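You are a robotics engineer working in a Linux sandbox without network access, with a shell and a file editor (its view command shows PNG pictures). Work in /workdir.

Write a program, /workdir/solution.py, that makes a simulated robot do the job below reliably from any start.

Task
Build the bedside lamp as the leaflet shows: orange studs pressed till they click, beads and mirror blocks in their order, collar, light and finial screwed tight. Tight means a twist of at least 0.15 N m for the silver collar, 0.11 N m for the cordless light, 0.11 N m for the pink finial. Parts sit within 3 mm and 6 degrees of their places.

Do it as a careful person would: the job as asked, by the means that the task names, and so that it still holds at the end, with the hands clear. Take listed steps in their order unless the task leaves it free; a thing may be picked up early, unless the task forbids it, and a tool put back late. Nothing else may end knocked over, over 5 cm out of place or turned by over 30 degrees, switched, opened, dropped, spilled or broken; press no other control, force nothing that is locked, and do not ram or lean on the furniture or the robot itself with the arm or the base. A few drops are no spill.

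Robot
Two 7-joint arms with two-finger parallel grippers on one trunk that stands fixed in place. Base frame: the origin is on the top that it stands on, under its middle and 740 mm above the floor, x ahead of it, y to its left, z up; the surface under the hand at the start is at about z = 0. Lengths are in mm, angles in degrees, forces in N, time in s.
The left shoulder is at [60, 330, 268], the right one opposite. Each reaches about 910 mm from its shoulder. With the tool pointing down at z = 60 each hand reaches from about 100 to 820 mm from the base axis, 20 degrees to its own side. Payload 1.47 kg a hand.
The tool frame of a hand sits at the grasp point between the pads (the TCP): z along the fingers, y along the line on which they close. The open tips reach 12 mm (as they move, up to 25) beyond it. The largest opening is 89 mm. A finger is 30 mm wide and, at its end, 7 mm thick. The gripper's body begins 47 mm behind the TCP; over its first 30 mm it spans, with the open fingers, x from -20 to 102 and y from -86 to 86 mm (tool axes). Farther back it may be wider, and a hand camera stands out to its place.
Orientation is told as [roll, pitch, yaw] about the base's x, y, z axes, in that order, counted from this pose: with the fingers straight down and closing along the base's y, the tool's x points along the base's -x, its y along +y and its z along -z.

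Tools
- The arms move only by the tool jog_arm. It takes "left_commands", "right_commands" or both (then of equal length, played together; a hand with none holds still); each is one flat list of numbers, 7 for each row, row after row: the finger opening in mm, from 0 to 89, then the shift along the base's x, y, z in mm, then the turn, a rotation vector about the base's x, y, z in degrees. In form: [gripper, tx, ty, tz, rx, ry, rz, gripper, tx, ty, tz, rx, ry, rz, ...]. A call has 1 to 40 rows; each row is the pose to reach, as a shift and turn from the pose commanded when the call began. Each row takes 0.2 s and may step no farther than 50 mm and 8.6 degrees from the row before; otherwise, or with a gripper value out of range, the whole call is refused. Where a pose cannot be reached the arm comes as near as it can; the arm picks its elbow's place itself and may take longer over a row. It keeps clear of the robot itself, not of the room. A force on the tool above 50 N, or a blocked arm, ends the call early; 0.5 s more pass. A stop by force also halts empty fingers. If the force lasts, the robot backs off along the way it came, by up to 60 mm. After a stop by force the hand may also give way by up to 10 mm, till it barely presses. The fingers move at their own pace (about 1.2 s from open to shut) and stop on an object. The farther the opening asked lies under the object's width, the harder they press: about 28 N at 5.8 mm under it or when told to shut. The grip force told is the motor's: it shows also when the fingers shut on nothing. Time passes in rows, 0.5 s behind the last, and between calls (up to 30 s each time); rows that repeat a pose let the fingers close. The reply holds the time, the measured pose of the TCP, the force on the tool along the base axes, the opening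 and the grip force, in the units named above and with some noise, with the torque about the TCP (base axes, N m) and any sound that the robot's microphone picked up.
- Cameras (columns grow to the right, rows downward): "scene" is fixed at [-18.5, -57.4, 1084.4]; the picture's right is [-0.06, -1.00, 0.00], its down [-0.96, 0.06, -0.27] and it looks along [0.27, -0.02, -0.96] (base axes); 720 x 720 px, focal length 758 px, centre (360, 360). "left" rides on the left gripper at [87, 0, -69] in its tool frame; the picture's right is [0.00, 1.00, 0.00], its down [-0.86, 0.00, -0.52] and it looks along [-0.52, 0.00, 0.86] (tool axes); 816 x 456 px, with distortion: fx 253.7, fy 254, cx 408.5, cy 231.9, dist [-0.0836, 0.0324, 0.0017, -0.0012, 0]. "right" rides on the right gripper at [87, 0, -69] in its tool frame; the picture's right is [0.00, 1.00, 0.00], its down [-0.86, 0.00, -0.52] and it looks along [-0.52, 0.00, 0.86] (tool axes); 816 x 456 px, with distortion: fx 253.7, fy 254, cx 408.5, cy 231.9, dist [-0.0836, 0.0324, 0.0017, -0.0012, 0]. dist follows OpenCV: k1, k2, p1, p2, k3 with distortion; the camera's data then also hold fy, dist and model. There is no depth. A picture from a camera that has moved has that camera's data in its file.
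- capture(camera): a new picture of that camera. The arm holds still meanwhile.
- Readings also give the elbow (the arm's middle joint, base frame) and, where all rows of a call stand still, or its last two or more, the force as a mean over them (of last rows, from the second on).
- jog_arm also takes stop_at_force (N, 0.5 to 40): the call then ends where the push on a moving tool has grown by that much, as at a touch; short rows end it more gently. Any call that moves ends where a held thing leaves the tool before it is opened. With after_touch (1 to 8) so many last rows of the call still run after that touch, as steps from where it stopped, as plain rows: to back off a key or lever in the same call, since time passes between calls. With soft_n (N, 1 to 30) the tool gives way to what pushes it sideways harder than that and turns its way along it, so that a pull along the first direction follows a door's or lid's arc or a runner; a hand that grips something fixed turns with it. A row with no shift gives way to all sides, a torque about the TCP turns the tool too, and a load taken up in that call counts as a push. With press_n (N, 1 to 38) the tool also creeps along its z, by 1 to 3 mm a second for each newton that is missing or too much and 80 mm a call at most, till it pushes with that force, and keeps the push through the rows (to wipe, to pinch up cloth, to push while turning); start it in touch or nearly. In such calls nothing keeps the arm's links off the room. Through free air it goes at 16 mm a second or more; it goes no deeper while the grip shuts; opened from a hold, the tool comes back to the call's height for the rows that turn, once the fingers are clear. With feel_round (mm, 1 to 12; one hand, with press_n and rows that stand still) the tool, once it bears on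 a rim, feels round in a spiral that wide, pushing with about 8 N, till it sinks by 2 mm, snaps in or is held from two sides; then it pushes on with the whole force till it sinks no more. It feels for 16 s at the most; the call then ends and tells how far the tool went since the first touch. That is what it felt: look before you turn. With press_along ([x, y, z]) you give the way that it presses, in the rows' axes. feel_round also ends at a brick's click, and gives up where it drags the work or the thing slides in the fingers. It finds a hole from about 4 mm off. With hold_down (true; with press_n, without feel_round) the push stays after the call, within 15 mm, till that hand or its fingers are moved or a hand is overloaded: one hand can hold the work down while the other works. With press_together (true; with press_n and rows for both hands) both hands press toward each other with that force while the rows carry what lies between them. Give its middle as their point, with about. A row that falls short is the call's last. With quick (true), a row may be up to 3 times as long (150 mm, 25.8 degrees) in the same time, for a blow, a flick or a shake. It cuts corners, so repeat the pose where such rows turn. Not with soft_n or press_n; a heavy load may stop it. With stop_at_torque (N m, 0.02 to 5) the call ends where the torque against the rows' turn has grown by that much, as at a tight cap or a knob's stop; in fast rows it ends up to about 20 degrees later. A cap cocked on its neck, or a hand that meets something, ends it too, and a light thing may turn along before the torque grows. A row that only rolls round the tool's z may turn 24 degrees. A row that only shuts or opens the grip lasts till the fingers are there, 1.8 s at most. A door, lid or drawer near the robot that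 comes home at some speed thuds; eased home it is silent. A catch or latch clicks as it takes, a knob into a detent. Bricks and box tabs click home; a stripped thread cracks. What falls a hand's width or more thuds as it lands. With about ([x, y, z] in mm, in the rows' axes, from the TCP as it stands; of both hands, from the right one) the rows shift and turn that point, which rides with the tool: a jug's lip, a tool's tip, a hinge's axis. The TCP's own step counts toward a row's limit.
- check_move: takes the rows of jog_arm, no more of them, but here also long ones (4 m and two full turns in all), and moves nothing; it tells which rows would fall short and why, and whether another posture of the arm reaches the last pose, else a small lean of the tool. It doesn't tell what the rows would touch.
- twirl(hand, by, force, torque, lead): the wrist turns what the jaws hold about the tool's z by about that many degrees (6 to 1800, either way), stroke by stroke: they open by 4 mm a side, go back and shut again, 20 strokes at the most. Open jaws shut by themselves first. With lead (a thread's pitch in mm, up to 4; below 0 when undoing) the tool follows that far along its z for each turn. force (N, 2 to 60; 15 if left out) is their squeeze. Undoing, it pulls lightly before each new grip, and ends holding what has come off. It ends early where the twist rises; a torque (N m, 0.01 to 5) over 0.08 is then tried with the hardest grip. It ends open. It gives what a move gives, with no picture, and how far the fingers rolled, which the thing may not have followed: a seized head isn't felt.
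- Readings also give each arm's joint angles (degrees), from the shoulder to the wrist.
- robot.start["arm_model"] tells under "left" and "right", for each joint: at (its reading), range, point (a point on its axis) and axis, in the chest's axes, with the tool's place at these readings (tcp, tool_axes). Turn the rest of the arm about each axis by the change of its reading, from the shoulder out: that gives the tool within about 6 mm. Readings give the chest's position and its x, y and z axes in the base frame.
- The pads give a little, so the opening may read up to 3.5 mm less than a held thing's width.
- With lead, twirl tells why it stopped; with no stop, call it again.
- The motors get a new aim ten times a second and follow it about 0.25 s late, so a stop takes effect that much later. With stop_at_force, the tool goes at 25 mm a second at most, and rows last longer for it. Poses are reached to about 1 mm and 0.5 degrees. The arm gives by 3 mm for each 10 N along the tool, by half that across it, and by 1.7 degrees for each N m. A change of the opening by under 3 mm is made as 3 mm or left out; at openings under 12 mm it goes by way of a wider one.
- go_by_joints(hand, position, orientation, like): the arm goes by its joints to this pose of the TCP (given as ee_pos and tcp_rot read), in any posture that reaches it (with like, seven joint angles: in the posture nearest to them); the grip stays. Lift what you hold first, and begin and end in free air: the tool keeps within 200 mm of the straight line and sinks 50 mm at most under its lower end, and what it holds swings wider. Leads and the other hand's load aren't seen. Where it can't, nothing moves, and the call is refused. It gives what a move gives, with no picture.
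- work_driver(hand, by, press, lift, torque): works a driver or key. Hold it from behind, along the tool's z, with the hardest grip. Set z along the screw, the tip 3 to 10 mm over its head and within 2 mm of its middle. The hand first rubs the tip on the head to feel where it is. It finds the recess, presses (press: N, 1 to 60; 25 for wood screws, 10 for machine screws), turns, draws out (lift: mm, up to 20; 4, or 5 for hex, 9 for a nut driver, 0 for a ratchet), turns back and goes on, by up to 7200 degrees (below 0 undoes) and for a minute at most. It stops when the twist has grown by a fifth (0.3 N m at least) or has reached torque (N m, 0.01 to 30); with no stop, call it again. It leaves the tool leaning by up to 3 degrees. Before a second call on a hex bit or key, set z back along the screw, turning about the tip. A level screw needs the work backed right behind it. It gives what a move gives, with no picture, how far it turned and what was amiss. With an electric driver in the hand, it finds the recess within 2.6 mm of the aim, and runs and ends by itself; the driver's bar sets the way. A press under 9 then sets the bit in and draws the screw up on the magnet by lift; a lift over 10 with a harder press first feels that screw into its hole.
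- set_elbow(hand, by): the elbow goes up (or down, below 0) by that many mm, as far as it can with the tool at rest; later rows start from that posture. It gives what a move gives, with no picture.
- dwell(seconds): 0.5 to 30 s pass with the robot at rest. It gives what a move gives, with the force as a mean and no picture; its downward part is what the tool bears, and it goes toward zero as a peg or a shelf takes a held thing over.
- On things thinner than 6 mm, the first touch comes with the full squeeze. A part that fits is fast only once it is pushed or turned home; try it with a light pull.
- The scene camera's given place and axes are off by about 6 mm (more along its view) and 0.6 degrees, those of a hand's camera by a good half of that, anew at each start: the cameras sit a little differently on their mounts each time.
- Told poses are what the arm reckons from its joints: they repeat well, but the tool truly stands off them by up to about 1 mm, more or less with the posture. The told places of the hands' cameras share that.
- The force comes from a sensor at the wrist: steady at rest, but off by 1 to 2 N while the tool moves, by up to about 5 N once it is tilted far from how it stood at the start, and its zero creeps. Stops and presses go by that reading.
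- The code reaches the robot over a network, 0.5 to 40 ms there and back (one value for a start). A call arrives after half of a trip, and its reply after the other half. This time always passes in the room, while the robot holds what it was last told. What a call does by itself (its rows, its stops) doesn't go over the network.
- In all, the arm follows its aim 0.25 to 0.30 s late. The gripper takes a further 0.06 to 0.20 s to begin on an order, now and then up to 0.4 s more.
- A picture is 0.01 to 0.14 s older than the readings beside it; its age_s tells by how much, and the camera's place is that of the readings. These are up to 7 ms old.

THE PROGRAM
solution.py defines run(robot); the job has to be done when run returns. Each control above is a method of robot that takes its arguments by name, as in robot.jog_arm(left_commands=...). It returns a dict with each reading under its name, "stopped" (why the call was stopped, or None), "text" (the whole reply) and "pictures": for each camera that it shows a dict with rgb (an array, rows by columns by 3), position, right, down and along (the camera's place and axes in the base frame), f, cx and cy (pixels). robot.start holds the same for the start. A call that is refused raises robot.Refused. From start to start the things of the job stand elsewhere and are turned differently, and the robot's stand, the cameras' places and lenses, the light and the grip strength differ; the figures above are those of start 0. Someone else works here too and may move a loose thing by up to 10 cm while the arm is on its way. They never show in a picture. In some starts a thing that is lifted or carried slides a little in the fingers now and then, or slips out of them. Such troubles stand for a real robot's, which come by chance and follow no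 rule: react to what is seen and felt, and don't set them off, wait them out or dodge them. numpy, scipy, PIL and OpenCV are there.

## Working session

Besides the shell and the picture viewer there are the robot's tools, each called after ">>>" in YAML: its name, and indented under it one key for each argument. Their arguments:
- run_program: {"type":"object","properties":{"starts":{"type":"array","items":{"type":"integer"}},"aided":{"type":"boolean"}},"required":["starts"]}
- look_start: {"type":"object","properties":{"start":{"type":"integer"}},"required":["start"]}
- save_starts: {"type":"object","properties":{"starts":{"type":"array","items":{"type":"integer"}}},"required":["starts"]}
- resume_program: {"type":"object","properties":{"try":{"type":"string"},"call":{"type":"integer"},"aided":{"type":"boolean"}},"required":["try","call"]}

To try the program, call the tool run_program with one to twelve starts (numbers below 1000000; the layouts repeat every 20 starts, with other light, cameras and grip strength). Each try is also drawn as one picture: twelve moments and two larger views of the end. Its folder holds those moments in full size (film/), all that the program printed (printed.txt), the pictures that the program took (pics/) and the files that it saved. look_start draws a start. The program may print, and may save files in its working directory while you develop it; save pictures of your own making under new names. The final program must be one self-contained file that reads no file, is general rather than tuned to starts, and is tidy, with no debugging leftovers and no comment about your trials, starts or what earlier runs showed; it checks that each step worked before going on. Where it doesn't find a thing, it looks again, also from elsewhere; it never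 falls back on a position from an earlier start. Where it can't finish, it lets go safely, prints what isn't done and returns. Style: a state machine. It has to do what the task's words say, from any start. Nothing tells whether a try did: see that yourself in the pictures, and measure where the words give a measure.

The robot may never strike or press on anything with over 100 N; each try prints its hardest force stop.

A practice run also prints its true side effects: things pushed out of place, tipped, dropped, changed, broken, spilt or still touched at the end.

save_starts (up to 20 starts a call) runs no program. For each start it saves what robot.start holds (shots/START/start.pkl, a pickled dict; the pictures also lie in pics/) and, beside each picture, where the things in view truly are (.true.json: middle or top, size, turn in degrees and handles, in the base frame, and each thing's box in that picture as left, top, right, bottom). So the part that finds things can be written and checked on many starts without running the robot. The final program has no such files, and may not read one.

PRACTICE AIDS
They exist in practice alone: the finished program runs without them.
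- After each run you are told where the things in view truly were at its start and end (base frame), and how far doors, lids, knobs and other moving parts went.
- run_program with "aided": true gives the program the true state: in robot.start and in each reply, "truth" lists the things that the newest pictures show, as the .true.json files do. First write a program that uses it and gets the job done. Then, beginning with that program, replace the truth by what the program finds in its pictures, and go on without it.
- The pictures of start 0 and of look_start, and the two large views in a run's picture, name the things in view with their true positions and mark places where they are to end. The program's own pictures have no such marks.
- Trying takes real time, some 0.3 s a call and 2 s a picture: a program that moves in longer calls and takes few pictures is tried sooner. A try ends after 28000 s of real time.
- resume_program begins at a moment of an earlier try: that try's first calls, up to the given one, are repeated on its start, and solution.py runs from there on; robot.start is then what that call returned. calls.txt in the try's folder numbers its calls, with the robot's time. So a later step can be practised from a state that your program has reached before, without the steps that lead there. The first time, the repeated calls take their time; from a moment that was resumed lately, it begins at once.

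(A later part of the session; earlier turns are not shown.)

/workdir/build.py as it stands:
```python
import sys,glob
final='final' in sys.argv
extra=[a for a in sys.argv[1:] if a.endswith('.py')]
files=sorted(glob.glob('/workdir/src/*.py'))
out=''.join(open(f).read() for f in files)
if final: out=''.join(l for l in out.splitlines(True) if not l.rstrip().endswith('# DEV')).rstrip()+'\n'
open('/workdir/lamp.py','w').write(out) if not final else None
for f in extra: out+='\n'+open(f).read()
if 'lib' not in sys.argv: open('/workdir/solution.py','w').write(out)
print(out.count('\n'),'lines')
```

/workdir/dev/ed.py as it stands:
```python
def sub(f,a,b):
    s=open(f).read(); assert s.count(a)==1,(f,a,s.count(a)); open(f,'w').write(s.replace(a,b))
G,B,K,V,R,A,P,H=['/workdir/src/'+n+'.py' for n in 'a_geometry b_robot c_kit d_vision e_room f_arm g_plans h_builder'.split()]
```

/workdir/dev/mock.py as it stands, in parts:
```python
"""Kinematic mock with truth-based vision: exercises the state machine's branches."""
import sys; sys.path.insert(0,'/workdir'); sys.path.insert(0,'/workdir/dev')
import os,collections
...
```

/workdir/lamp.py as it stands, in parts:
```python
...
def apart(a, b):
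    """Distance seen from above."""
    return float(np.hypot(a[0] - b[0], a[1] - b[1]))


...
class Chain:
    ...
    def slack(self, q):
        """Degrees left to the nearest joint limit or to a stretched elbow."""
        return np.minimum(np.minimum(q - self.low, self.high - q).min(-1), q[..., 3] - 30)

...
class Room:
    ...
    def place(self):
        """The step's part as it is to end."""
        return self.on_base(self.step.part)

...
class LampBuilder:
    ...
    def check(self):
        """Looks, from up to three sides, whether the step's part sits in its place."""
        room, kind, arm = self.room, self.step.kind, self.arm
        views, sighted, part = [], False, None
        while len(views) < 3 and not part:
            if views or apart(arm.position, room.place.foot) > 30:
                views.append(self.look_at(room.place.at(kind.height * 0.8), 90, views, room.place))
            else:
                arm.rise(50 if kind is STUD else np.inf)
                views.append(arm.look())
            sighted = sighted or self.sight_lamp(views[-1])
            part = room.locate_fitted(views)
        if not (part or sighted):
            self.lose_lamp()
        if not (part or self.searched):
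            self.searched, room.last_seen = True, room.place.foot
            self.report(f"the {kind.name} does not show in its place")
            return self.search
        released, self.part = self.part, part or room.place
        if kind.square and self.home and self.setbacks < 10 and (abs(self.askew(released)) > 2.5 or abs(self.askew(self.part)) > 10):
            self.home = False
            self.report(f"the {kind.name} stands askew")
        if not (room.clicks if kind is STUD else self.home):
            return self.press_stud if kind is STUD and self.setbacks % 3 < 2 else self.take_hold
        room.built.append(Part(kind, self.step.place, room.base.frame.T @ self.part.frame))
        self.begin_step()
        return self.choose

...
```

```bash
cd /workdir && export OMP_NUM_THREADS=1 OPENBLAS_NUM_THREADS=1; grep -h "go_by" runs/01[89]*/trace.txt runs/020*/trace.txt | grep "^      \." | python3 -c "
import sys,re,numpy as np
Q=np.array([list(map(int,re.findall(r'\[([-\d ]+)\]',l)[-1].split())) for l in sys.stdin if len(re.findall(r'\[([-\d ]+)\]',l)[-1].split())==7])
print(len(Q)); 
for j in (2,4): print(j+1,np.histogram(abs(Q[:,j]),[0,20,40,60,80,100,120,140,181])[0])
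print(np.percentile(Q[:,5],[0,1,5,50,100]))
"; grep -c refused runs/01[89]*/trace.txt | grep -v ":0"; python3 - <<'EOF'
import sys; sys.path.insert(0,'/workdir/dev')
from ed import *
sub(B,'''        """Degrees left to the nearest joint limit or to a stretched elbow."""
        return np.minimum(np.minimum(q - self.low, self.high - q).min(-1), q[..., 3] - 30)''','''        """Degrees left to the nearest joint limit, to a stretched elbow or to a flipped wrist."""
        return np.c_[q - self.low, self.high - q, q[:, 3] - 30, 110 - np.abs(q[:, 4])].min(1)''')
sub(H,"if views or apart(arm.position, room.place.foot) > 30:","if views or room.lean or apart(arm.position, room.place.foot) > 30:")
EOF
grep -n "slack(" src/*.py; python3 build.py lib; sed -n 80,140p dev/mock.py
```

```text
4505
3 [4499    3    0    1    0    1    1    0]
5 [4098  318   73   12    0    0    0    4]
[-38.  51.  63.  79. 150.]
runs/018_start56/trace.txt:2
runs/018_start59/trace.txt:2
runs/019_start62/trace.txt:2
runs/019_start63/trace.txt:2
runs/019_start67/trace.txt:2
runs/019_start68/trace.txt:2
runs/019_start75/trace.txt:4
runs/019_start77/trace.txt:6
src/b_robot.py:116:    def slack(self, q):
src/f_arm.py:206:            slack[left] = np.minimum(slack[left], self.chain.slack(q[left]))
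1861 lines
        return w.reply()
    def twirl(w,hand,by,force,torque,lead):
        a=w.A[hand]; stop=None
        if a['held']: w.drop(a); a['w']+=14
        elif not w.luck(3):
            stop='the twist at the wrist rose to the torque asked for'; w.fast.add(id(LEAFLET[len(w.on)-1]))
        return w.reply(stop)
    def check_move(w,**k): return dict(text='no' if w.luck() else 'every row is in reach')
    def capture(w,camera): return dict(pictures={camera:None})
class FakeView:
    def __init__(v,pic,mount,fingers,opening): v.fingers=fingers; v.position=fingers.foot+fingers.frame@LENS; v.number=0; v.truth=[]
    def cover(v,p): pass
    def shows(v,p): return True
def install(w):
    def rate(part,views): part.score=0.6 if w.true(part,5) and not w.luck() else 0.05; part.evidence=part.score; return part
    def slide(part,views,span):
        t=w.true(part,span*1.4)
        if t: part.foot=part.foot+(t.centre-part.centre)*[1,1,0]
        return part
    def locate(room,kind,spot,views):
        t=w.true(Part(kind,spot-UP*kind.blocks[0][2]/2,np.eye(3)),16); p=Part(kind,t.foot.copy(),t.frame.copy()) if t else resting(kind,spot,10)
        return [rate(p,views)]
    def spots(room,kind,views): return [t.centre for t in w.parts+[w.base] if t.kind.name==kind.name and room.is_vacant(t.centre,0)]
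    def fitted(room,views): return room.place if rate(room.place,views).score>.3 and not w.luck(6) else None
    lamp.View=FakeView; lamp.rate=rate; lamp.slide=slide; lamp.adjust=lambda *a:None
    Room.locate=locate; Room.spots=spots; Room.locate_fitted=fitted; Room.measure_mat=lambda room,v:setattr(room,'mat',w.mat); Room.best_views=lambda room,p,v,most=5:v
    lamp.record=lamp.audit=lamp.in_hand=lambda *a:None
if __name__=='__main__':
    os.makedirs('/tmp/mock%d'%os.getpid(),exist_ok=True); os.chdir('/tmp/mock%d'%os.getpid())
    for s in map(int,sys.argv[2:]):
        w=World(s,float(sys.argv[1])); install(w); t0=time.time(); print('=====',s,os.getcwd(),flush=True); LampBuilder(w).run()
        print('on',len(w.on),'fast',len(w.fast),'calls',w.t,'%.0fs'%(time.time()-t0),flush=True)
```

```bash
cd /workdir && f=$(ls -t /tmp/mock*/trace.txt | head -1); grep -v "^      \." $f | awk '/STATE examine 13/{p=1} p' | cut -c1-150 | head -40; grep -h "refused" runs/019_start77/trace.txt | cut -c1-330
```

```text
STATE examine 13 sb 0 t 67 431
STATE pick 13 sb 0 t 68 436
   grip [ 0.   0.  21.4] [ 0.3  0.  -0.9] opening 37.0 cost 14.8
STATE set_down 13 sb 0 t 71 442
   set down [ 449. -209.   21.] tilt 0
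STATE choose 13 sb 0 t 78 447
STATE examine 13 sb 0 t 78 447
STATE pick 13 sb 0 t 78 452
   grip [ 9.  -0.  20.4] [-0.2  0.  -1. ] opening 38.0 cost 13.7
STATE set_down 13 sb 0 t 83 458
SETBACK the lamp shade slipped out of the fingers
STATE recover 13 sb 1 t 88 459
STATE choose 13 sb 1 t 88 460
STATE search 13 sb 1 t 88 460
STATE choose 13 sb 1 t 89 468
STATE search 13 sb 1 t 89 468
SETBACK the lamp shade is nowhere to be seen
STATE recover 13 sb 2 t 90 508
STATE choose 13 sb 2 t 90 509
STATE check 13 sb 2 t 90 509
SETBACK the lamp shade does not show in its place
STATE search 13 sb 3 t 90 515
   way in refused [407. -60. 226.] [ 29. -16.  -4. 122.  19.  70.  99.]
STATE choose 13 sb 3 t 91 524
STATE check 13 sb 3 t 91 524
STATE take_hold 13 sb 3 t 91 531
SETBACK the lamp shade is not on the lamp
STATE recover 13 sb 4 t 93 536
STATE choose 13 sb 4 t 93 538
STATE search 13 sb 4 t 93 538
SETBACK the lamp shade is nowhere to be seen
STATE recover 13 sb 5 t 94 578
STATE choose 13 sb 5 t 94 579
STATE check 13 sb 5 t 94 579
STATE take_hold 13 sb 5 t 95 583
SETBACK the lamp shade is not on the lamp
STATE recover 13 sb 6 t 97 588
STATE choose 13 sb 6 t 97 590
STATE search 13 sb 6 t 97 590
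   way in refused [ 218. -152.  340.] [ 43. -41.  -1. 132.   6.  96.  42.]
    refused go_by_joints it found no way there; nothing moved [  6.4  -9.    1.6 108.3   0.5  80.5  33.2] [77.63321465833285, 4.789714986523241, 0.0024512807029661945, 110.60537451658205, 0.0018540156341638576, 64.61004013675573, 77.63089877904004]
   travel failed go_by_joints was refused
    refused go_by_joints it found no way there; nothing moved [  6.4  -9.    1.6 108.3   0.5  80.5  33.2] [77.6140095727071, 4.786788357631516, 0.0014726251156847844, 110.60812672901548, -0.002939913801081617, 64.61395278271276, -102.38722624118627]
   travel failed go_by_joints was refused
    refused go_by_joints it found no way there; nothing moved [  46.3  -42.2   -3.5  150.    11.3   87.  -138.3] [69.08047245488552, -12.535517631261698, 0.36340028379060835, 128.10550817911613, -15.598277417985, 77.88868986340482, 134.51897756003933]
   travel failed go_by_joints was refused
```

```bash
cd /workdir && export OMP_NUM_THREADS=1 OPENBLAS_NUM_THREADS=1; cat build.py; python3 build.py final; awk 'length>120{print FILENAME": "FNR": "length}' solution.py | wc -l; for f in src/[a-h]*.py; do grep -v "# DEV$" $f | awk -v f=$f 'length>120{print f": "$0}'; done; sed -n 165,240p src/d_vision.py
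```

```text
import sys,glob
final='final' in sys.argv
extra=[a for a in sys.argv[1:] if a.endswith('.py')]
files=sorted(glob.glob('/workdir/src/*.py'))
out=''.join(open(f).read() for f in files)
if final: out=''.join(l for l in out.splitlines(True) if not l.rstrip().endswith('# DEV')).rstrip()+'\n'
open('/workdir/lamp.py','w').write(out) if not final else None
for f in extra: out+='\n'+open(f).read()
if 'lib' not in sys.argv: open('/workdir/solution.py','w').write(out)
print(out.count('\n'),'lines')
1801 lines
22
src/c_kit.py:                 add(left[i], right[i], below, above, below is above or angle_between(below, above) > sharp, weight, tint)
src/c_kit.py:     return np.array([edge(middle + heading(angle) * radius, heading(angle - 90) * radius * np.pi / 6, UP, UP, True, weight, BRIGHT)
src/c_kit.py:                      for angle in (0, 120, 240) for r in np.arange(inner, outer, 4) for side in (-width / 2, width / 2)])
src/c_kit.py:     return Kind(colour + " bead", look, ((16.5, 0, 13),), edges, tilts=(28, 90), wobble=40, grip=6.5, depth=4.5, width=31.5)
src/c_kit.py: BLOCK = Kind("mirror block", "pale", ((14, 0, 28),), turned_edges(((4.3, 0.7), (13.8, 0.7), (13.8, 27.3), (4.3, 27.3)), 4),
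src/c_kit.py:      turned_edges(((2.5, 57), (2.5, 72), (0, 72)), 12)]), tilts=(90,), grip=40, depth=10, width=39.5, twist=0.16, travel=3.7)
src/c_kit.py: STACK = ((BLACK_BEAD, 22, 0), (BLOCK, 35, 35), (PINK_BEAD, 63, 35), (BLOCK, 76, 35), (BLUE_BEAD, 104, 0), (BLOCK, 117, 0),
src/c_kit.py:            + [Step(COLLAR, UP * 158, 9), Step(LIGHT, UP * 174.6, 7.5), Step(SHADE, UP * 158.6, 17), Step(FINIAL, UP * 240.6, 7)])
src/d_vision.py:                 row[:, start:start + len(ways)] = np.c_[slopes, np.radians(np.cross(points - part.centre, slopes))] @ ways.T
src/e_room.py:         return self.furniture() + [solid for part in self.parts() if not part.is_same(without) for solid in part.solids()]
src/e_room.py:             guesses = [slide(resting(kind, spot, floor, tilt, angle), views, span) for floor in floors for angle in angles]
src/g_plans.py:     return cheapest(arms, point - frames @ held_at, frames, np.zeros(len(frames)), [(opening, 0, 0)], arms[0].room.solids())
src/g_plans.py:     yield from cheapest(arms, position, frame, cost, [(FULL_OPEN, 1, 0)], solids + (subject.solids() if subject else []))
src/g_plans.py:         cost += 1.5 * (clearance(others, placed(finger_points(kind.width + SPREAD), position + miss, frame), enough=2.0) < 0)
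src/g_plans.py:     low, high = room.mat.centre - room.mat.half + 35 + load.kind.radius, room.mat.centre + room.mat.half - 50 - load.kind.radius
src/h_builder.py:         return all(part.kind is not self.step.kind for part in self.room.loose + [arm.load for arm in self.arms if arm.load])
src/h_builder.py:             parts = [part for part in room.loose if part.kind is FINIAL and apart(part.foot, room.base.foot) < 140] or parts
src/h_builder.py:                 if all(other.evidence < 0.7 * best.evidence for other in others if angle_between(other.axis, best.axis) > 20):
src/h_builder.py:         approach = self.enter(from_above(self.arms, self.room.place.at(STUD.height + 2), UP * tip_reach(0.0), frames, 0.0))
src/h_builder.py:             arm.call("twirl", hand=arm.side, by=720, force=25, torque=kind.twist, lead=kind.pitch * float(height > seat))
src/h_builder.py:         if kind.square and self.home and self.setbacks < 10 and (abs(self.askew(released)) > 2.5 or abs(self.askew(self.part)) > 10):
src/h_builder.py:                 and self.height_left() < step.lead_in + 4 and (self.height_left() < step.lead_in - 6 or arm.is_held_back()))
FIXED = np.zeros((0, 6))
SLIDING = np.diag([3.0, 3, 0, 0, 0, 3])[[0, 1, 5]]
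SETTLING = np.diag([3.0, 3, 1, 0, 0, 3])[[0, 1, 2, 5]]
TUMBLING = np.diag([3.0, 3, 3, 6, 6, 6])


def slide(part, views, span):
    """Shifts a part over the table, by up to span, to where its outline meets the most edges."""
    steps = np.linspace(-span, span, 2 * int(np.ceil(span / 2)) + 1)
    shifts = lattice(steps, steps, [0])
    found, whole = np.zeros(len(shifts)), 1e-6
    for view in views:
        points, pixels, normals, signs, lengths = view.outline(part)
        if len(points):
            moves = view.project(points + np.eye(3)[:, None]) - pixels
            found += firmness(view.contrast(pixels + np.tensordot(shifts, moves, 1), normals, signs)) @ lengths
            whole += lengths.sum()
    part.foot, part.evidence = part.foot + shifts[found.argmax()], found.max() - 0.25 * whole
    return part


def ranked(parts):
    return sorted(parts, key=lambda part: -part.evidence)


def likeness(colours, name):
    """From 0 to 1: how well these colours, balanced on the mat, go with a colour's name."""
    red, green, blue = np.moveaxis(colours + 0.03, -1, 0)
    warmth, redness, light = (red - blue) / (red + blue), (red - green) / (red + green), (red + green + blue) / 3
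    plain = (0.2 - np.abs(warmth)) / 0.06
    measure = {"orange": (warmth - 0.45) / 0.2,
               "pink": np.minimum(redness - 0.25, 0.55 - warmth) / 0.1,
               "blue": (-0.15 - warmth) / 0.2,
               "dark": (0.75 - light) / 0.45,
               "pale": np.minimum(plain, (light - 0.6) / 0.2)}[name]
    return np.clip(measure, 0, 1)


def seen_from_above(views, points, measure):
    """Mean over the views of what measure makes of the colours at a grid of points; steep views count more."""
    total, weights = 0.0, 1e-9
    for view in views:
        pixels = view.project(points)
        weight = sample(view.free, pixels)[..., 0] * unit(view.position - points)[..., 2] ** 3
        total, weights = total + weight * measure(sample(view.rgb, pixels) / view.grey, weight > 0), weights + weight
    return np.float32(total / (weights + 0.05))


def standing_out(colours, shown, on_mat):
    """From 0 to 1: how much each colour of a grid differs from the ground round it."""
    shades = np.log(colours + 0.2)
    for ground in (on_mat, ~on_mat):
        shades[ground] -= np.median(shades[ground & shown], axis=0) if (ground & shown).any() else 0
    shades[~shown] = 0
    shades -= (cv2.medianBlur(np.clip(shades * 100 + 128, 0, 255).astype(np.uint8), 41) - 128.0) / 100
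    return np.clip((np.abs(shades).max(-1) + np.abs(shades[..., 0] - shades[..., 2])) / 0.3 - 0.25, 0, 1)


def edginess(colours, shown):
    """From 0 to 1: how surely each place of a grid lies on an edge."""
    slopes = np.hypot(*np.gradient(np.log(colours + 0.2), axis=(0, 1)))
    return firmness(slopes.max(-1)) * cv2.erode(np.uint8(shown), np.ones((3, 3)))


def rim_fit(edges, radius, square):
    """How well a circle or a square of this radius, in cells, meets the edges round each place of a grid."""
    steps = np.arange(-int(radius * 1.5) - 3, int(radius * 1.5) + 4)
    grid, fits = lattice(steps, steps, [0]).reshape(len(steps), -1, 3), []
    for angle in range(0, 90 if square else 1, 5):
        off = np.linalg.norm(grid @ turn(UP * angle), np.inf if square else 2, axis=-1) - radius
        rim, around = np.exp(-(off / 0.8) ** 2), np.exp(-(off / 3) ** 2)
        fits.append(cv2.filter2D(edges, -1, rim / rim.sum() - 0.8 * around / around.sum()))
    return np.max(fits, 0)
```

```bash
cd /workdir && ls && wc -l src/*.py
```

```text
__pycache__
build.py
cam.py
crops.py
data.py
dev
hx.py
kin.py
lamp.py
lint.py
mont.py
pics
pr.sh
runs
shots
solution.py
src
src_v2
src_v3
src_v4
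start0
tr.sh
tt.py
  111 src/a_geometry.py
  135 src/b_robot.py
  208 src/c_kit.py
  237 src/d_vision.py
  197 src/e_room.py
  290 src/f_arm.py
  144 src/g_plans.py
  510 src/h_builder.py
   29 src/z_dev.py
 1861 total
```

```bash
cd /workdir && cat src/a_geometry.py src/b_robot.py src/c_kit.py
```

```text
"""Builds the bedside lamp: studs, beads and mirror blocks, collar, light, shade, finial.

Lengths are in mm, angles in degrees, forces in N. Every place is found anew with the
hand cameras; only the shapes of the robot and of the kit are known beforehand.
"""
from collections import Counter
from contextlib import suppress
from dataclasses import dataclass, field
from itertools import chain, islice, product

import cv2
import numpy as np
from scipy.spatial.transform import Rotation

UP = np.array([0.0, 0.0, 1.0])
TOOL_DOWN = np.diag([-1.0, 1.0, -1.0])


class Setback(Exception):
    """A step did not go as planned; the state machine looks again and retries."""


# ----------------------------------------------------------------------------- geometry

def unit(v):
    return v / np.maximum(np.linalg.norm(v, axis=-1, keepdims=True), 1e-9)


def turn(vector):
    """Rotation matrix of a rotation vector."""
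    return Rotation.from_rotvec(vector, degrees=True).as_matrix()


def turn_between(start, end):
    """Rotation vector that takes one orientation to another."""
    return Rotation.from_matrix(end @ np.swapaxes(start, -1, -2)).as_rotvec(degrees=True)


def heading(angle):
    return np.array([np.cos(np.radians(angle)), np.sin(np.radians(angle)), 0.0])


def bearing(v):
    return np.degrees(np.arctan2(v[1], v[0]))


def wrap(angle, period=360.0):
    return (angle + period / 2) % period - period / 2


def angle_between(a, b):
    return np.degrees(np.arccos(np.clip(a @ b, -1.0, 1.0)))


def apart(a, b):
    """Distance seen from above."""
    return float(np.hypot(a[0] - b[0], a[1] - b[1]))


def hand_frame(yaw, lean=0.0):
    """Tool axes; a positive lean raises the camera's side of the hand."""
    return turn(UP * yaw) @ turn([0.0, lean, 0.0]) @ TOOL_DOWN


def upright_frame(axis, yaw=0.0):
    """Axes of a thing that was turned by yaw and then tipped so that its z lies along axis."""
    hinge = np.cross(UP, axis)
    hinge = unit(hinge) if np.linalg.norm(hinge) > 1e-6 else np.array([1.0, 0.0, 0.0])
    return turn(hinge * angle_between(UP, axis)) @ turn(UP * yaw)


@dataclass
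class Solid:
    """A box, or with round set a cylinder along its z, that the robot keeps clear of."""
    centre: np.ndarray
    half: np.ndarray
    frame: np.ndarray = field(default_factory=lambda: np.eye(3))
    round: bool = False

    @classmethod
    def box(cls, low, high):
        low, high = np.array(low, float), np.array(high, float)
        return cls((low + high) / 2, (high - low) / 2)

    @classmethod
    def rod(cls, a, b, radius):
        a, b = np.array(a, float), np.array(b, float)
        half = np.array([radius, radius, np.linalg.norm(b - a) / 2])
        return cls((a + b) / 2, half, upright_frame(unit(b - a)), True)

    def distance(self, points):
        local = np.abs((points - self.centre) @ self.frame)
        if self.round:
            local = np.stack([np.hypot(local[..., 0], local[..., 1]), local[..., 2]], -1)
        over = local - (self.half[1:] if self.round else self.half)
        outside = np.maximum(over, 0)
        return np.sqrt((outside * outside).sum(-1)) + np.minimum(over.max(-1), 0)


def clearance(solids, points, radii=0.0, enough=40.0):
    """Least gap between the solids and each set of points (the last axis but one)."""
    gap = np.full(points.shape[:-2], enough)
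    flat = points.reshape(-1, 3)
    low, high = flat.min(0), flat.max(0)
    for solid in solids:
        reach = np.abs(solid.frame) @ solid.half + enough + np.max(radii)
        if np.all(solid.centre + reach > low) and np.all(solid.centre - reach < high):
            gap = np.minimum(gap, (solid.distance(points) - radii).min(-1))
    return gap


# ----------------------------------------------------------------------------- the robot's shape

FULL_OPEN = 89.0
SPREAD = 14.0        # by which the open fingers are wider than a part
POST_IN_HAND = 45.0  # how far a post can reach in behind the TCP
FINGER_HALF_WIDTH = 16.0
LENS = np.array([87.0, 0.0, -69.0])
GIVE = np.array([0.15, 0.15, 0.3])   # mm for each newton along the tool's axes
STAND = [Solid.rod((0, 0, 0), (0, 0, 28), 53), Solid.rod((0, 0, 0), (0, 0, 75), 40),
         Solid.box((-106, -27, 71), (76, 27, 99)), Solid.rod((0, 0, 97), (-170, 0, 750), 22)]


def tip_reach(opening):
    """How far the finger tips stand beyond the TCP; they swing on links 55 mm long."""
    return np.sqrt(55.0 ** 2 - (opening / 2 - 9.0) ** 2) - 30.0


def lattice(xs, ys, zs):
    return np.stack(np.meshgrid(xs, ys, zs, indexing="ij"), -1).reshape(-1, 3)


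def finger_points(opening):
    """Points on both fingers and their links, in the tool frame."""
    tip, inner = tip_reach(opening), opening / 2
    across = np.linspace(-FINGER_HALF_WIDTH, FINGER_HALF_WIDTH, 5)
    one = np.vstack([lattice(across, [inner, inner + 7], [tip, tip - 6]),
                     lattice(across, [inner, inner + 14], tip - np.array([12, 24, 36, 48])),
                     lattice([-7, 7], [inner + 26], [tip - 46]),
                     lattice([-7, 7], [62 + max(0, opening - 18) * 0.34], [-46, -58, -72])])
    return np.vstack([one, one * [1, -1, 1]])


def body_points():
    """Points on the gripper's body, the box on its back and the camera, in the tool frame."""
    around = np.radians(np.arange(0, 360, 18))
    oval = np.sign([np.cos(around), np.sin(around)]) * np.abs([np.cos(around), np.sin(around)]) ** 0.7
    rings = [np.c_[oval[0] * x, oval[1] * y, np.full(len(around), z)] for z, x, y in
             ((-47, 24, 52), (-72, 28, 53), (-98, 31, 51), (-124, 34, 47), (-150, 37, 41), (-185, 37, 37))]
    camera = lattice([-13, 13], [-13, 0, 13], [-26, -13, 0]) @ turn([0, -31.1, 0]).T + LENS
    bracket = np.vstack([np.linspace([37, y, -120], [78, y, -92], 5) for y in (-7, 7)])
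    return np.vstack(rings + [lattice([-12, 0, 12], np.linspace(-40, 40, 7), [-47]), camera, bracket,
                              lattice([-44, -56], [-18, -6, 6, 18], [-80, -100, -121])])


BODY = body_points()


def placed(points, position, frame):
    """Points given in a frame, for one pose or an array of poses."""
    return points @ np.swapaxes(frame, -1, -2) + position[..., None, :]


class Chain:
    """Kinematics of one arm, for many postures at once."""
    LINK_RADII = np.array([72.0, 72, 72, 72, 70, 62, 58, 62, 78, 52, 46])

    def __init__(self, model, origin):
        self.at = np.array(model["at"], float)
        self.low, self.high = np.array(model["range"], float).T
        self.points = np.array(model["point"], float) + origin
        self.axes = unit(np.array(model["axis"], float))
        self.tcp = np.array(model["tcp"], float) + origin
        self.frame = Rotation.from_matrix(np.array(model["tool_axes"], float).T).as_matrix()
        self.cross = np.array([np.cross(np.eye(3), axis) for axis in self.axes])
        self.shoulder = self.points[0]
        self.foot = foot = self.shoulder * [1, 1, 0]
        self.column = [Solid.rod(foot, foot + UP * 90, 68), Solid.rod(foot, self.shoulder + UP * 45, 58),
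                       Solid.box(foot + [-105, -30, 0], foot + [0, 30, 70])]

    def forward(self, q):
        """Tool position, tool axes, joint points and joint axes of postures q."""
        angles = np.radians(q - self.at)[..., None, None]
        frame, shift = np.tile(np.eye(3), (len(q), 1, 1)), np.zeros((len(q), 3))
        points, axes = [], []
        for i, cross in enumerate(self.cross):
            points.append(frame @ self.points[i] + shift)
            axes.append(frame @ self.axes[i])
            frame = frame @ (np.eye(3) + np.sin(angles[:, i]) * cross + (1 - np.cos(angles[:, i])) * (cross @ cross))
            shift = points[i] - frame @ self.points[i]
        return frame @ self.tcp + shift, frame @ self.frame, np.stack(points, 1), np.stack(axes, 1)

    def pose(self, q):
        position, frame, _, _ = self.forward(q[None])
        return position[0], frame[0]

    def follow(self, q, position, frame, steps=4, settle=False):
        """Least joint motion to a pose, as the robot does it; settle also raises the elbow."""
        q = np.array(q, float)
        for step in range(steps + 1):
            at, axes, points, spins = self.forward(q)
            error = np.c_[(position - at) / 300, np.radians(turn_between(axes, frame))]
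            if step == steps:
                return q, np.abs(error).max(1) < 0.004
            jacobian = np.concatenate([np.cross(spins, at[:, None] - points) / 300, spins], 2)
            flipped = np.swapaxes(jacobian, 1, 2)
            inverse = jacobian @ np.linalg.inv(flipped @ jacobian + 1e-4 * np.eye(6))
            move = (inverse @ error[..., None])[..., 0]
            if settle and step < steps - 3:
                wish = np.radians(-q * [0, 0, 0.4, 0, 0.1, 0, 0])[..., None]
                move += (wish - inverse @ (flipped @ wish))[..., 0]
            q += np.degrees(move * np.minimum(1, 0.5 / (np.abs(move).max(1, keepdims=True) + 1e-9)))
            if settle:
                q[:, 6] = wrap(q[:, 6])
                q[:, :6] = np.clip(q[:, :6], self.low[:6], self.high[:6])

    def solve(self, position, frame):
        """Elbow-up postures for an array of poses, and which of them reach their pose."""
        wrist = position - frame[:, :, 2] * 200 - self.shoulder
        q = np.tile([0.0, -10.0, 0.0, 120.0, 0.0, 60.0, 0.0], (len(position), 1))
        q[:, 0] = np.degrees(np.arctan2(wrist[:, 1], wrist[:, 0])) * self.axes[0, 2]
        _, axes, _, spins = self.forward(q)
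        roll = np.einsum("ni,ni->n", np.cross(axes[:, :, 1], frame[:, :, 1]), spins[:, 6])
        q[:, 6] = np.degrees(np.arctan2(roll, np.einsum("ni,ni->n", axes[:, :, 1], frame[:, :, 1])))
        return self.follow(q, position, frame, 22, settle=True)

    def slack(self, q):
        """Degrees left to the nearest joint limit, to a stretched elbow or to a flipped wrist."""
        return np.c_[q - self.low, self.high - q, q[:, 3] - 30, 110 - np.abs(q[:, 4])].min(1)

    def links(self, q):
        """Centres of the balls that wrap the arm's links, from the shoulder to the flange."""
        points = self.forward(q)[2]
        shoulder, elbow, wrist, flange = points[:, 1], points[:, 3], points[:, 5], points[:, 6]
        return np.stack([shoulder + (elbow - shoulder) * s for s in (0.25, 0.5, 0.75, 1)]
                        + [elbow + (wrist - elbow) * s for s in (0.2, 0.4, 0.6, 0.8, 1)]
                        + [wrist + (flange - wrist) * s for s in (0.55, 1)], 1)


def hand_outlines(opening):
    """The convex pieces of the gripper that show in its camera's picture, in the tool frame."""
    tip, inner = tip_reach(opening), opening / 2
    finger = np.vstack([lattice([-14, 14], [inner, inner + 7], [tip]),
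                        lattice([-16, 16], [inner, inner + 14], [tip - 12, tip - 48])])
    link = np.vstack([lattice([-17, 17], [inner, inner + 30], [tip - 44]), lattice([-17, 17], [25, 90], [-60])])
    return [finger, link, finger * [1, -1, 1], link * [1, -1, 1], lattice([-24, 24], [-52, 52], [-47, -80])]


# ----------------------------------------------------------------------------- the kit

PLAIN, BRIGHT, DARK = np.zeros(3), np.array([1.0, 0, 0]), np.array([-1.0, 0, 0])
TINTS = {"orange": [0, 1, 0], "blue": [0, -1, 0], "pink": [0, 0, 1]}


def edge(point, along, one, other, crease=True, weight=1.0, tint=PLAIN):
    """A sample of an edge: its middle, the stretch it stands for and the normals of its two faces.

    An edge that is no crease shows only as part of the outline. The tint tells how the part differs
    there from what lies behind it.
    """
    return np.array([point, along, one, other, [crease, weight, 0], tint], float)


def turned_edges(profile, sides=36, sharp=50.0, weight=1.0, tint=PLAIN):
    """Edge samples of a turned or square piece, given as (radius, height) from its foot up."""
    profile = np.array(profile, float)
    slopes = unit(np.diff(profile, axis=0))
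    outward = np.c_[slopes[:, 1], -slopes[:, 0]]
    half = 180.0 / sides
    corner = 1 / np.cos(np.radians(half)) if sides == 4 else 1.0
    rows = []

    def add(a, b, *looks):
        count = int(np.ceil(np.linalg.norm(b - a) / 4))
        rows.extend(edge(a + (b - a) * (i + 0.5) / count, (b - a) / count, *looks) for i in range(count))

    for angle in np.arange(sides) * 2 * half:
        left, right = ([heading(angle + side) * r * corner + UP * z for r, z in profile] for side in (-half, half))
        faces, following = ([heading(angle + side) * r + UP * z for r, z in outward] for side in (0, 2 * half))
        for i in range(len(profile)):
            below, above = faces[max(i - 1, 0)], faces[min(i, len(faces) - 1)]
            if below is above and abs(below[2]) == 1 and profile[i, 0] < 5:
                add(*(left[i], right[i])[::int(below[2])], below, above, True, 2 * weight, BRIGHT)
            else:
                add(left[i], right[i], below, above, below is above or angle_between(below, above) > sharp, weight, tint)
            if i and profile[i, 1] > profile[i - 1, 1]:
                add(right[i - 1], right[i], below, following[i - 1], False, weight, tint)
    return np.array(rows)


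def moved_edges(edges, position, frame=np.eye(3)):
    edges = np.concatenate([edges[:, :4] @ frame.T, edges[:, 4:]], 1)
    edges[:, 0] += position
    return edges


def dot_edges(middle, radius, weight):
    """The rim of a small bright face that looks up."""
    return np.array([edge(middle + heading(angle) * radius, heading(angle - 90) * radius * np.pi / 6, UP, UP, True, weight, BRIGHT)
                     for angle in range(0, 360, 30)])


def spoke_edges(inner, outer, height, width):
    return np.array([edge(heading(angle) * r + heading(angle + 90) * side + UP * height, heading(angle) * 4, UP, UP)
                     for angle in (0, 120, 240) for r in np.arange(inner, outer, 4) for side in (-width / 2, width / 2)])


def finger_edges():
    """The outline of the fully open fingers as their camera sees it, in the tool frame."""
    x, y, z = np.eye(3)
    lines = (((14, 52.5, -2), (14, 52.5, 9), x, y), ((14, 53.5, -22), (14, 53.5, -10), x, y),
             ((14, 47.5, 11.35), (14, 51.5, 11.35), x, z), ((-10, 44.4, 10.2), (9, 44.4, 10.2), -y, z),
             ((-14.4, 44.4, -12), (-14.4, 44.4, 6), -y, -x))
    one = np.array([edge(point, np.subtract(b, a) / 4, face, other, tint=DARK)
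                    for a, b, face, other in lines for point in np.linspace(a, b, 4)])
    return np.vstack([one, moved_edges(one, 0, np.diag([1, -1, 1]))])


@dataclass(eq=False)
class Kind:
    """Shape and look of a part; heights count from its foot along its axis."""
    name: str
    colour: str
    blocks: tuple            # (radius, from, to) of the solids that wrap it
    edges: np.ndarray
    period: int = 0          # turn about its axis after which it looks the same; 0 if round
    tilts: tuple = ()        # tilts at which it can come to rest, other than upright
    wobble: float = 5.0      # tilt from which it still falls back on its foot
    grip: float = 0.0        # height that goes between the pads
    depth: float = 0.0       # how far the finger tips reach beyond that
    width: float = 0.0       # the opening that it is held with
    twist: float = 0.0       # N m to which it is screwed, somewhat over the least that is asked
    pitch: float = 1.25      # of its thread
    travel: float = 0.0      # from where the thread catches to the seat

    def __post_init__(self):
        self.radius, self.height = self.blocks[0][0], self.blocks[-1][2]
        self.square, self.large = self.period in (90, 360), self.radius > 30


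def bead(colour, look):
    profile = ((4, 0), (12.5, 0), (16.5, 2.5), (16.5, 10.5), (12.5, 13), (4, 13))
    edges = turned_edges(profile, sharp=90, tint=TINTS.get(look, PLAIN))
    return Kind(colour + " bead", look, ((16.5, 0, 13),), edges, tilts=(28, 90), wobble=40, grip=6.5, depth=4.5, width=31.5)


FINGERS = Kind("fingers", "black", ((0, 0, 0),), finger_edges())
MAT_TOP = 10.0
PLATE_TOP, POST_TOP, POST_RADIUS = 22.0, 167.0, 4.0
PINS = np.array([[36.0, 36, 0], [-36, 36, 0], [-36, -36, 0], [36, -36, 0]])
STUD = Kind("orange stud", "orange", ((9, 0, 18),),
            turned_edges(((2.7, 0), (8.6, 0), (8.6, 12.8), (3.8, 18), (0, 18)), sharp=80, tint=TINTS["orange"]),
            tilts=(90, 180), wobble=28, grip=8, depth=4.5, width=17.3)
BLACK_BEAD, PINK_BEAD, BLUE_BEAD = bead("black", "dark"), bead("pink", "pink"), bead("blue", "blue")
BLOCK = Kind("mirror block", "pale", ((14, 0, 28),), turned_edges(((4.3, 0.7), (13.8, 0.7), (13.8, 27.3), (4.3, 27.3)), 4),
             period=90, tilts=(25, 90), wobble=25, grip=20, depth=17.5, width=27.9)
COLLAR = Kind("silver collar", "pale", ((14.5, 0, 16), (4, 16, 24)), np.vstack(
    [turned_edges(((4, 0), (14.4, 0), (14.4, 15.5), (0, 15.5))), turned_edges(((3.2, 19), (3.2, 24), (0, 24)), 12)]),
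    tilts=(28, 90, 146), wobble=36, grip=8, depth=5, width=27.5, twist=0.21, travel=3.7)
LIGHT = Kind("cordless light", "pale", ((21, 0, 54), (3, 54, 73)), np.vstack(
    [turned_edges(((4, 0), (21, 0), (21, 12))), turned_edges(((21, 12), (21, 53), (0, 53))),
     turned_edges(((2.5, 57), (2.5, 72), (0, 72)), 12)]), tilts=(90,), grip=40, depth=10, width=39.5, twist=0.16, travel=3.7)
SHADE = Kind("lamp shade", "pale", ((62.5, 0, 74), (12.5, 74, 82)), np.vstack(
    [turned_edges(((62.4, 0), (62.4, 74), (0, 74)), 48), turned_edges(((12.5, 82), (3, 82)), 24),
     spoke_edges(18, 58, 72.3, 3.7)]), period=120, grip=79.5, depth=4.5, width=24.0)
FINIAL = Kind("pink finial", "pink", ((12, 0, 22),),
              turned_edges(((3, 0), (12, 0), (12, 15.5), (4, 22), (0, 22)), sharp=80, tint=TINTS["pink"]),
              tilts=(90, 180), wobble=30, grip=9.5, depth=5, width=23.0, twist=0.16, pitch=1.0, travel=5.9)


@dataclass(eq=False)
class Part:
    """A part with the place of its foot's middle and its axes."""
    kind: Kind
    foot: np.ndarray
    frame: np.ndarray
    score: float = 0.0
    evidence: float = 0.0

    @property
    def axis(self):
        return self.frame[:, 2]

    @property
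    def tilt(self):
        return angle_between(UP, self.axis)

    @property
    def yaw(self):
        return bearing(self.frame[:, 0])

    @property
    def centre(self):
        """Middle of its body."""
        return self.at(self.kind.blocks[0][2] / 2)

    @property
    def bottom(self):
        """Height of its lowest point."""
        return self.points()[:, 2].min() if self.tilt > 1 else self.foot[2]

    def at(self, height):
        return self.foot + self.axis * height

    def is_same(self, other):
        return other is not None and other.kind is self.kind and np.linalg.norm(other.foot - self.foot) < 10

    def moved(self, position, frame):
        """The same part as seen from outside a frame that stands at this pose."""
        return Part(self.kind, frame @ self.foot + position, frame @ self.frame, self.score)

    def seen_from(self, position, frame):
        return self.moved(-position @ frame, frame.T)

    def points(self):
        return placed(self.kind.edges[::3, 0], self.foot, self.frame)

    def solids(self):
        return [Solid(self.at((low + high) / 2), np.array([r, r, (high - low) / 2]), self.frame, not self.kind.square)
                for r, low, high in self.kind.blocks]


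@dataclass(eq=False)
class Step:
    """One step of the leaflet."""
    kind: Kind
    place: np.ndarray        # of the part's foot, in the axes of the lamp's base
    lead_in: float           # how far over that place it meets its pin or post
    lean: float = 0.0        # of the hand, so that the post passes it and no block is spun by a fall

    @property
    def part(self):
        return Part(self.kind, self.place, np.eye(3))


STACK = ((BLACK_BEAD, 22, 0), (BLOCK, 35, 35), (PINK_BEAD, 63, 35), (BLOCK, 76, 35), (BLUE_BEAD, 104, 0), (BLOCK, 117, 0),
         (BLACK_BEAD, 145, 0))
LEAFLET = ([Step(STUD, pin + UP * PLATE_TOP, 8.5) for pin in PINS]
           + [Step(kind, UP * height, POST_TOP - height, lean) for kind, height, lean in STACK]
           + [Step(COLLAR, UP * 158, 9), Step(LIGHT, UP * 174.6, 7.5), Step(SHADE, UP * 158.6, 17), Step(FINIAL, UP * 240.6, 7)])


def lamp_shape(steps):
    """The lamp after so many steps, by the marks that show best: its plate, studs, bare pins and bare post."""
    edges = [turned_edges(((50, 20), (0, 20)), 4, weight=0.6)]
    edges += [moved_edges(STUD.edges, step.place) for step in LEAFLET[:steps] if step.kind is STUD]
    edges += [dot_edges(pin + UP * 30.5, 2.4, 4) for pin in PINS[steps:]]
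    if steps < len(PINS) + len(STACK):
        edges.append(turned_edges(((4, 140), (4, 166), (0, 166)), 12, sharp=100))
    return Kind("lamp base", "dark", ((50, 0, PLATE_TOP), (4, PLATE_TOP, POST_TOP)), np.vstack(edges),
                period=360 if 0 < steps < len(PINS) else 90)


LAMPS = [lamp_shape(steps) for steps in range(len(LEAFLET) + 1)]
```

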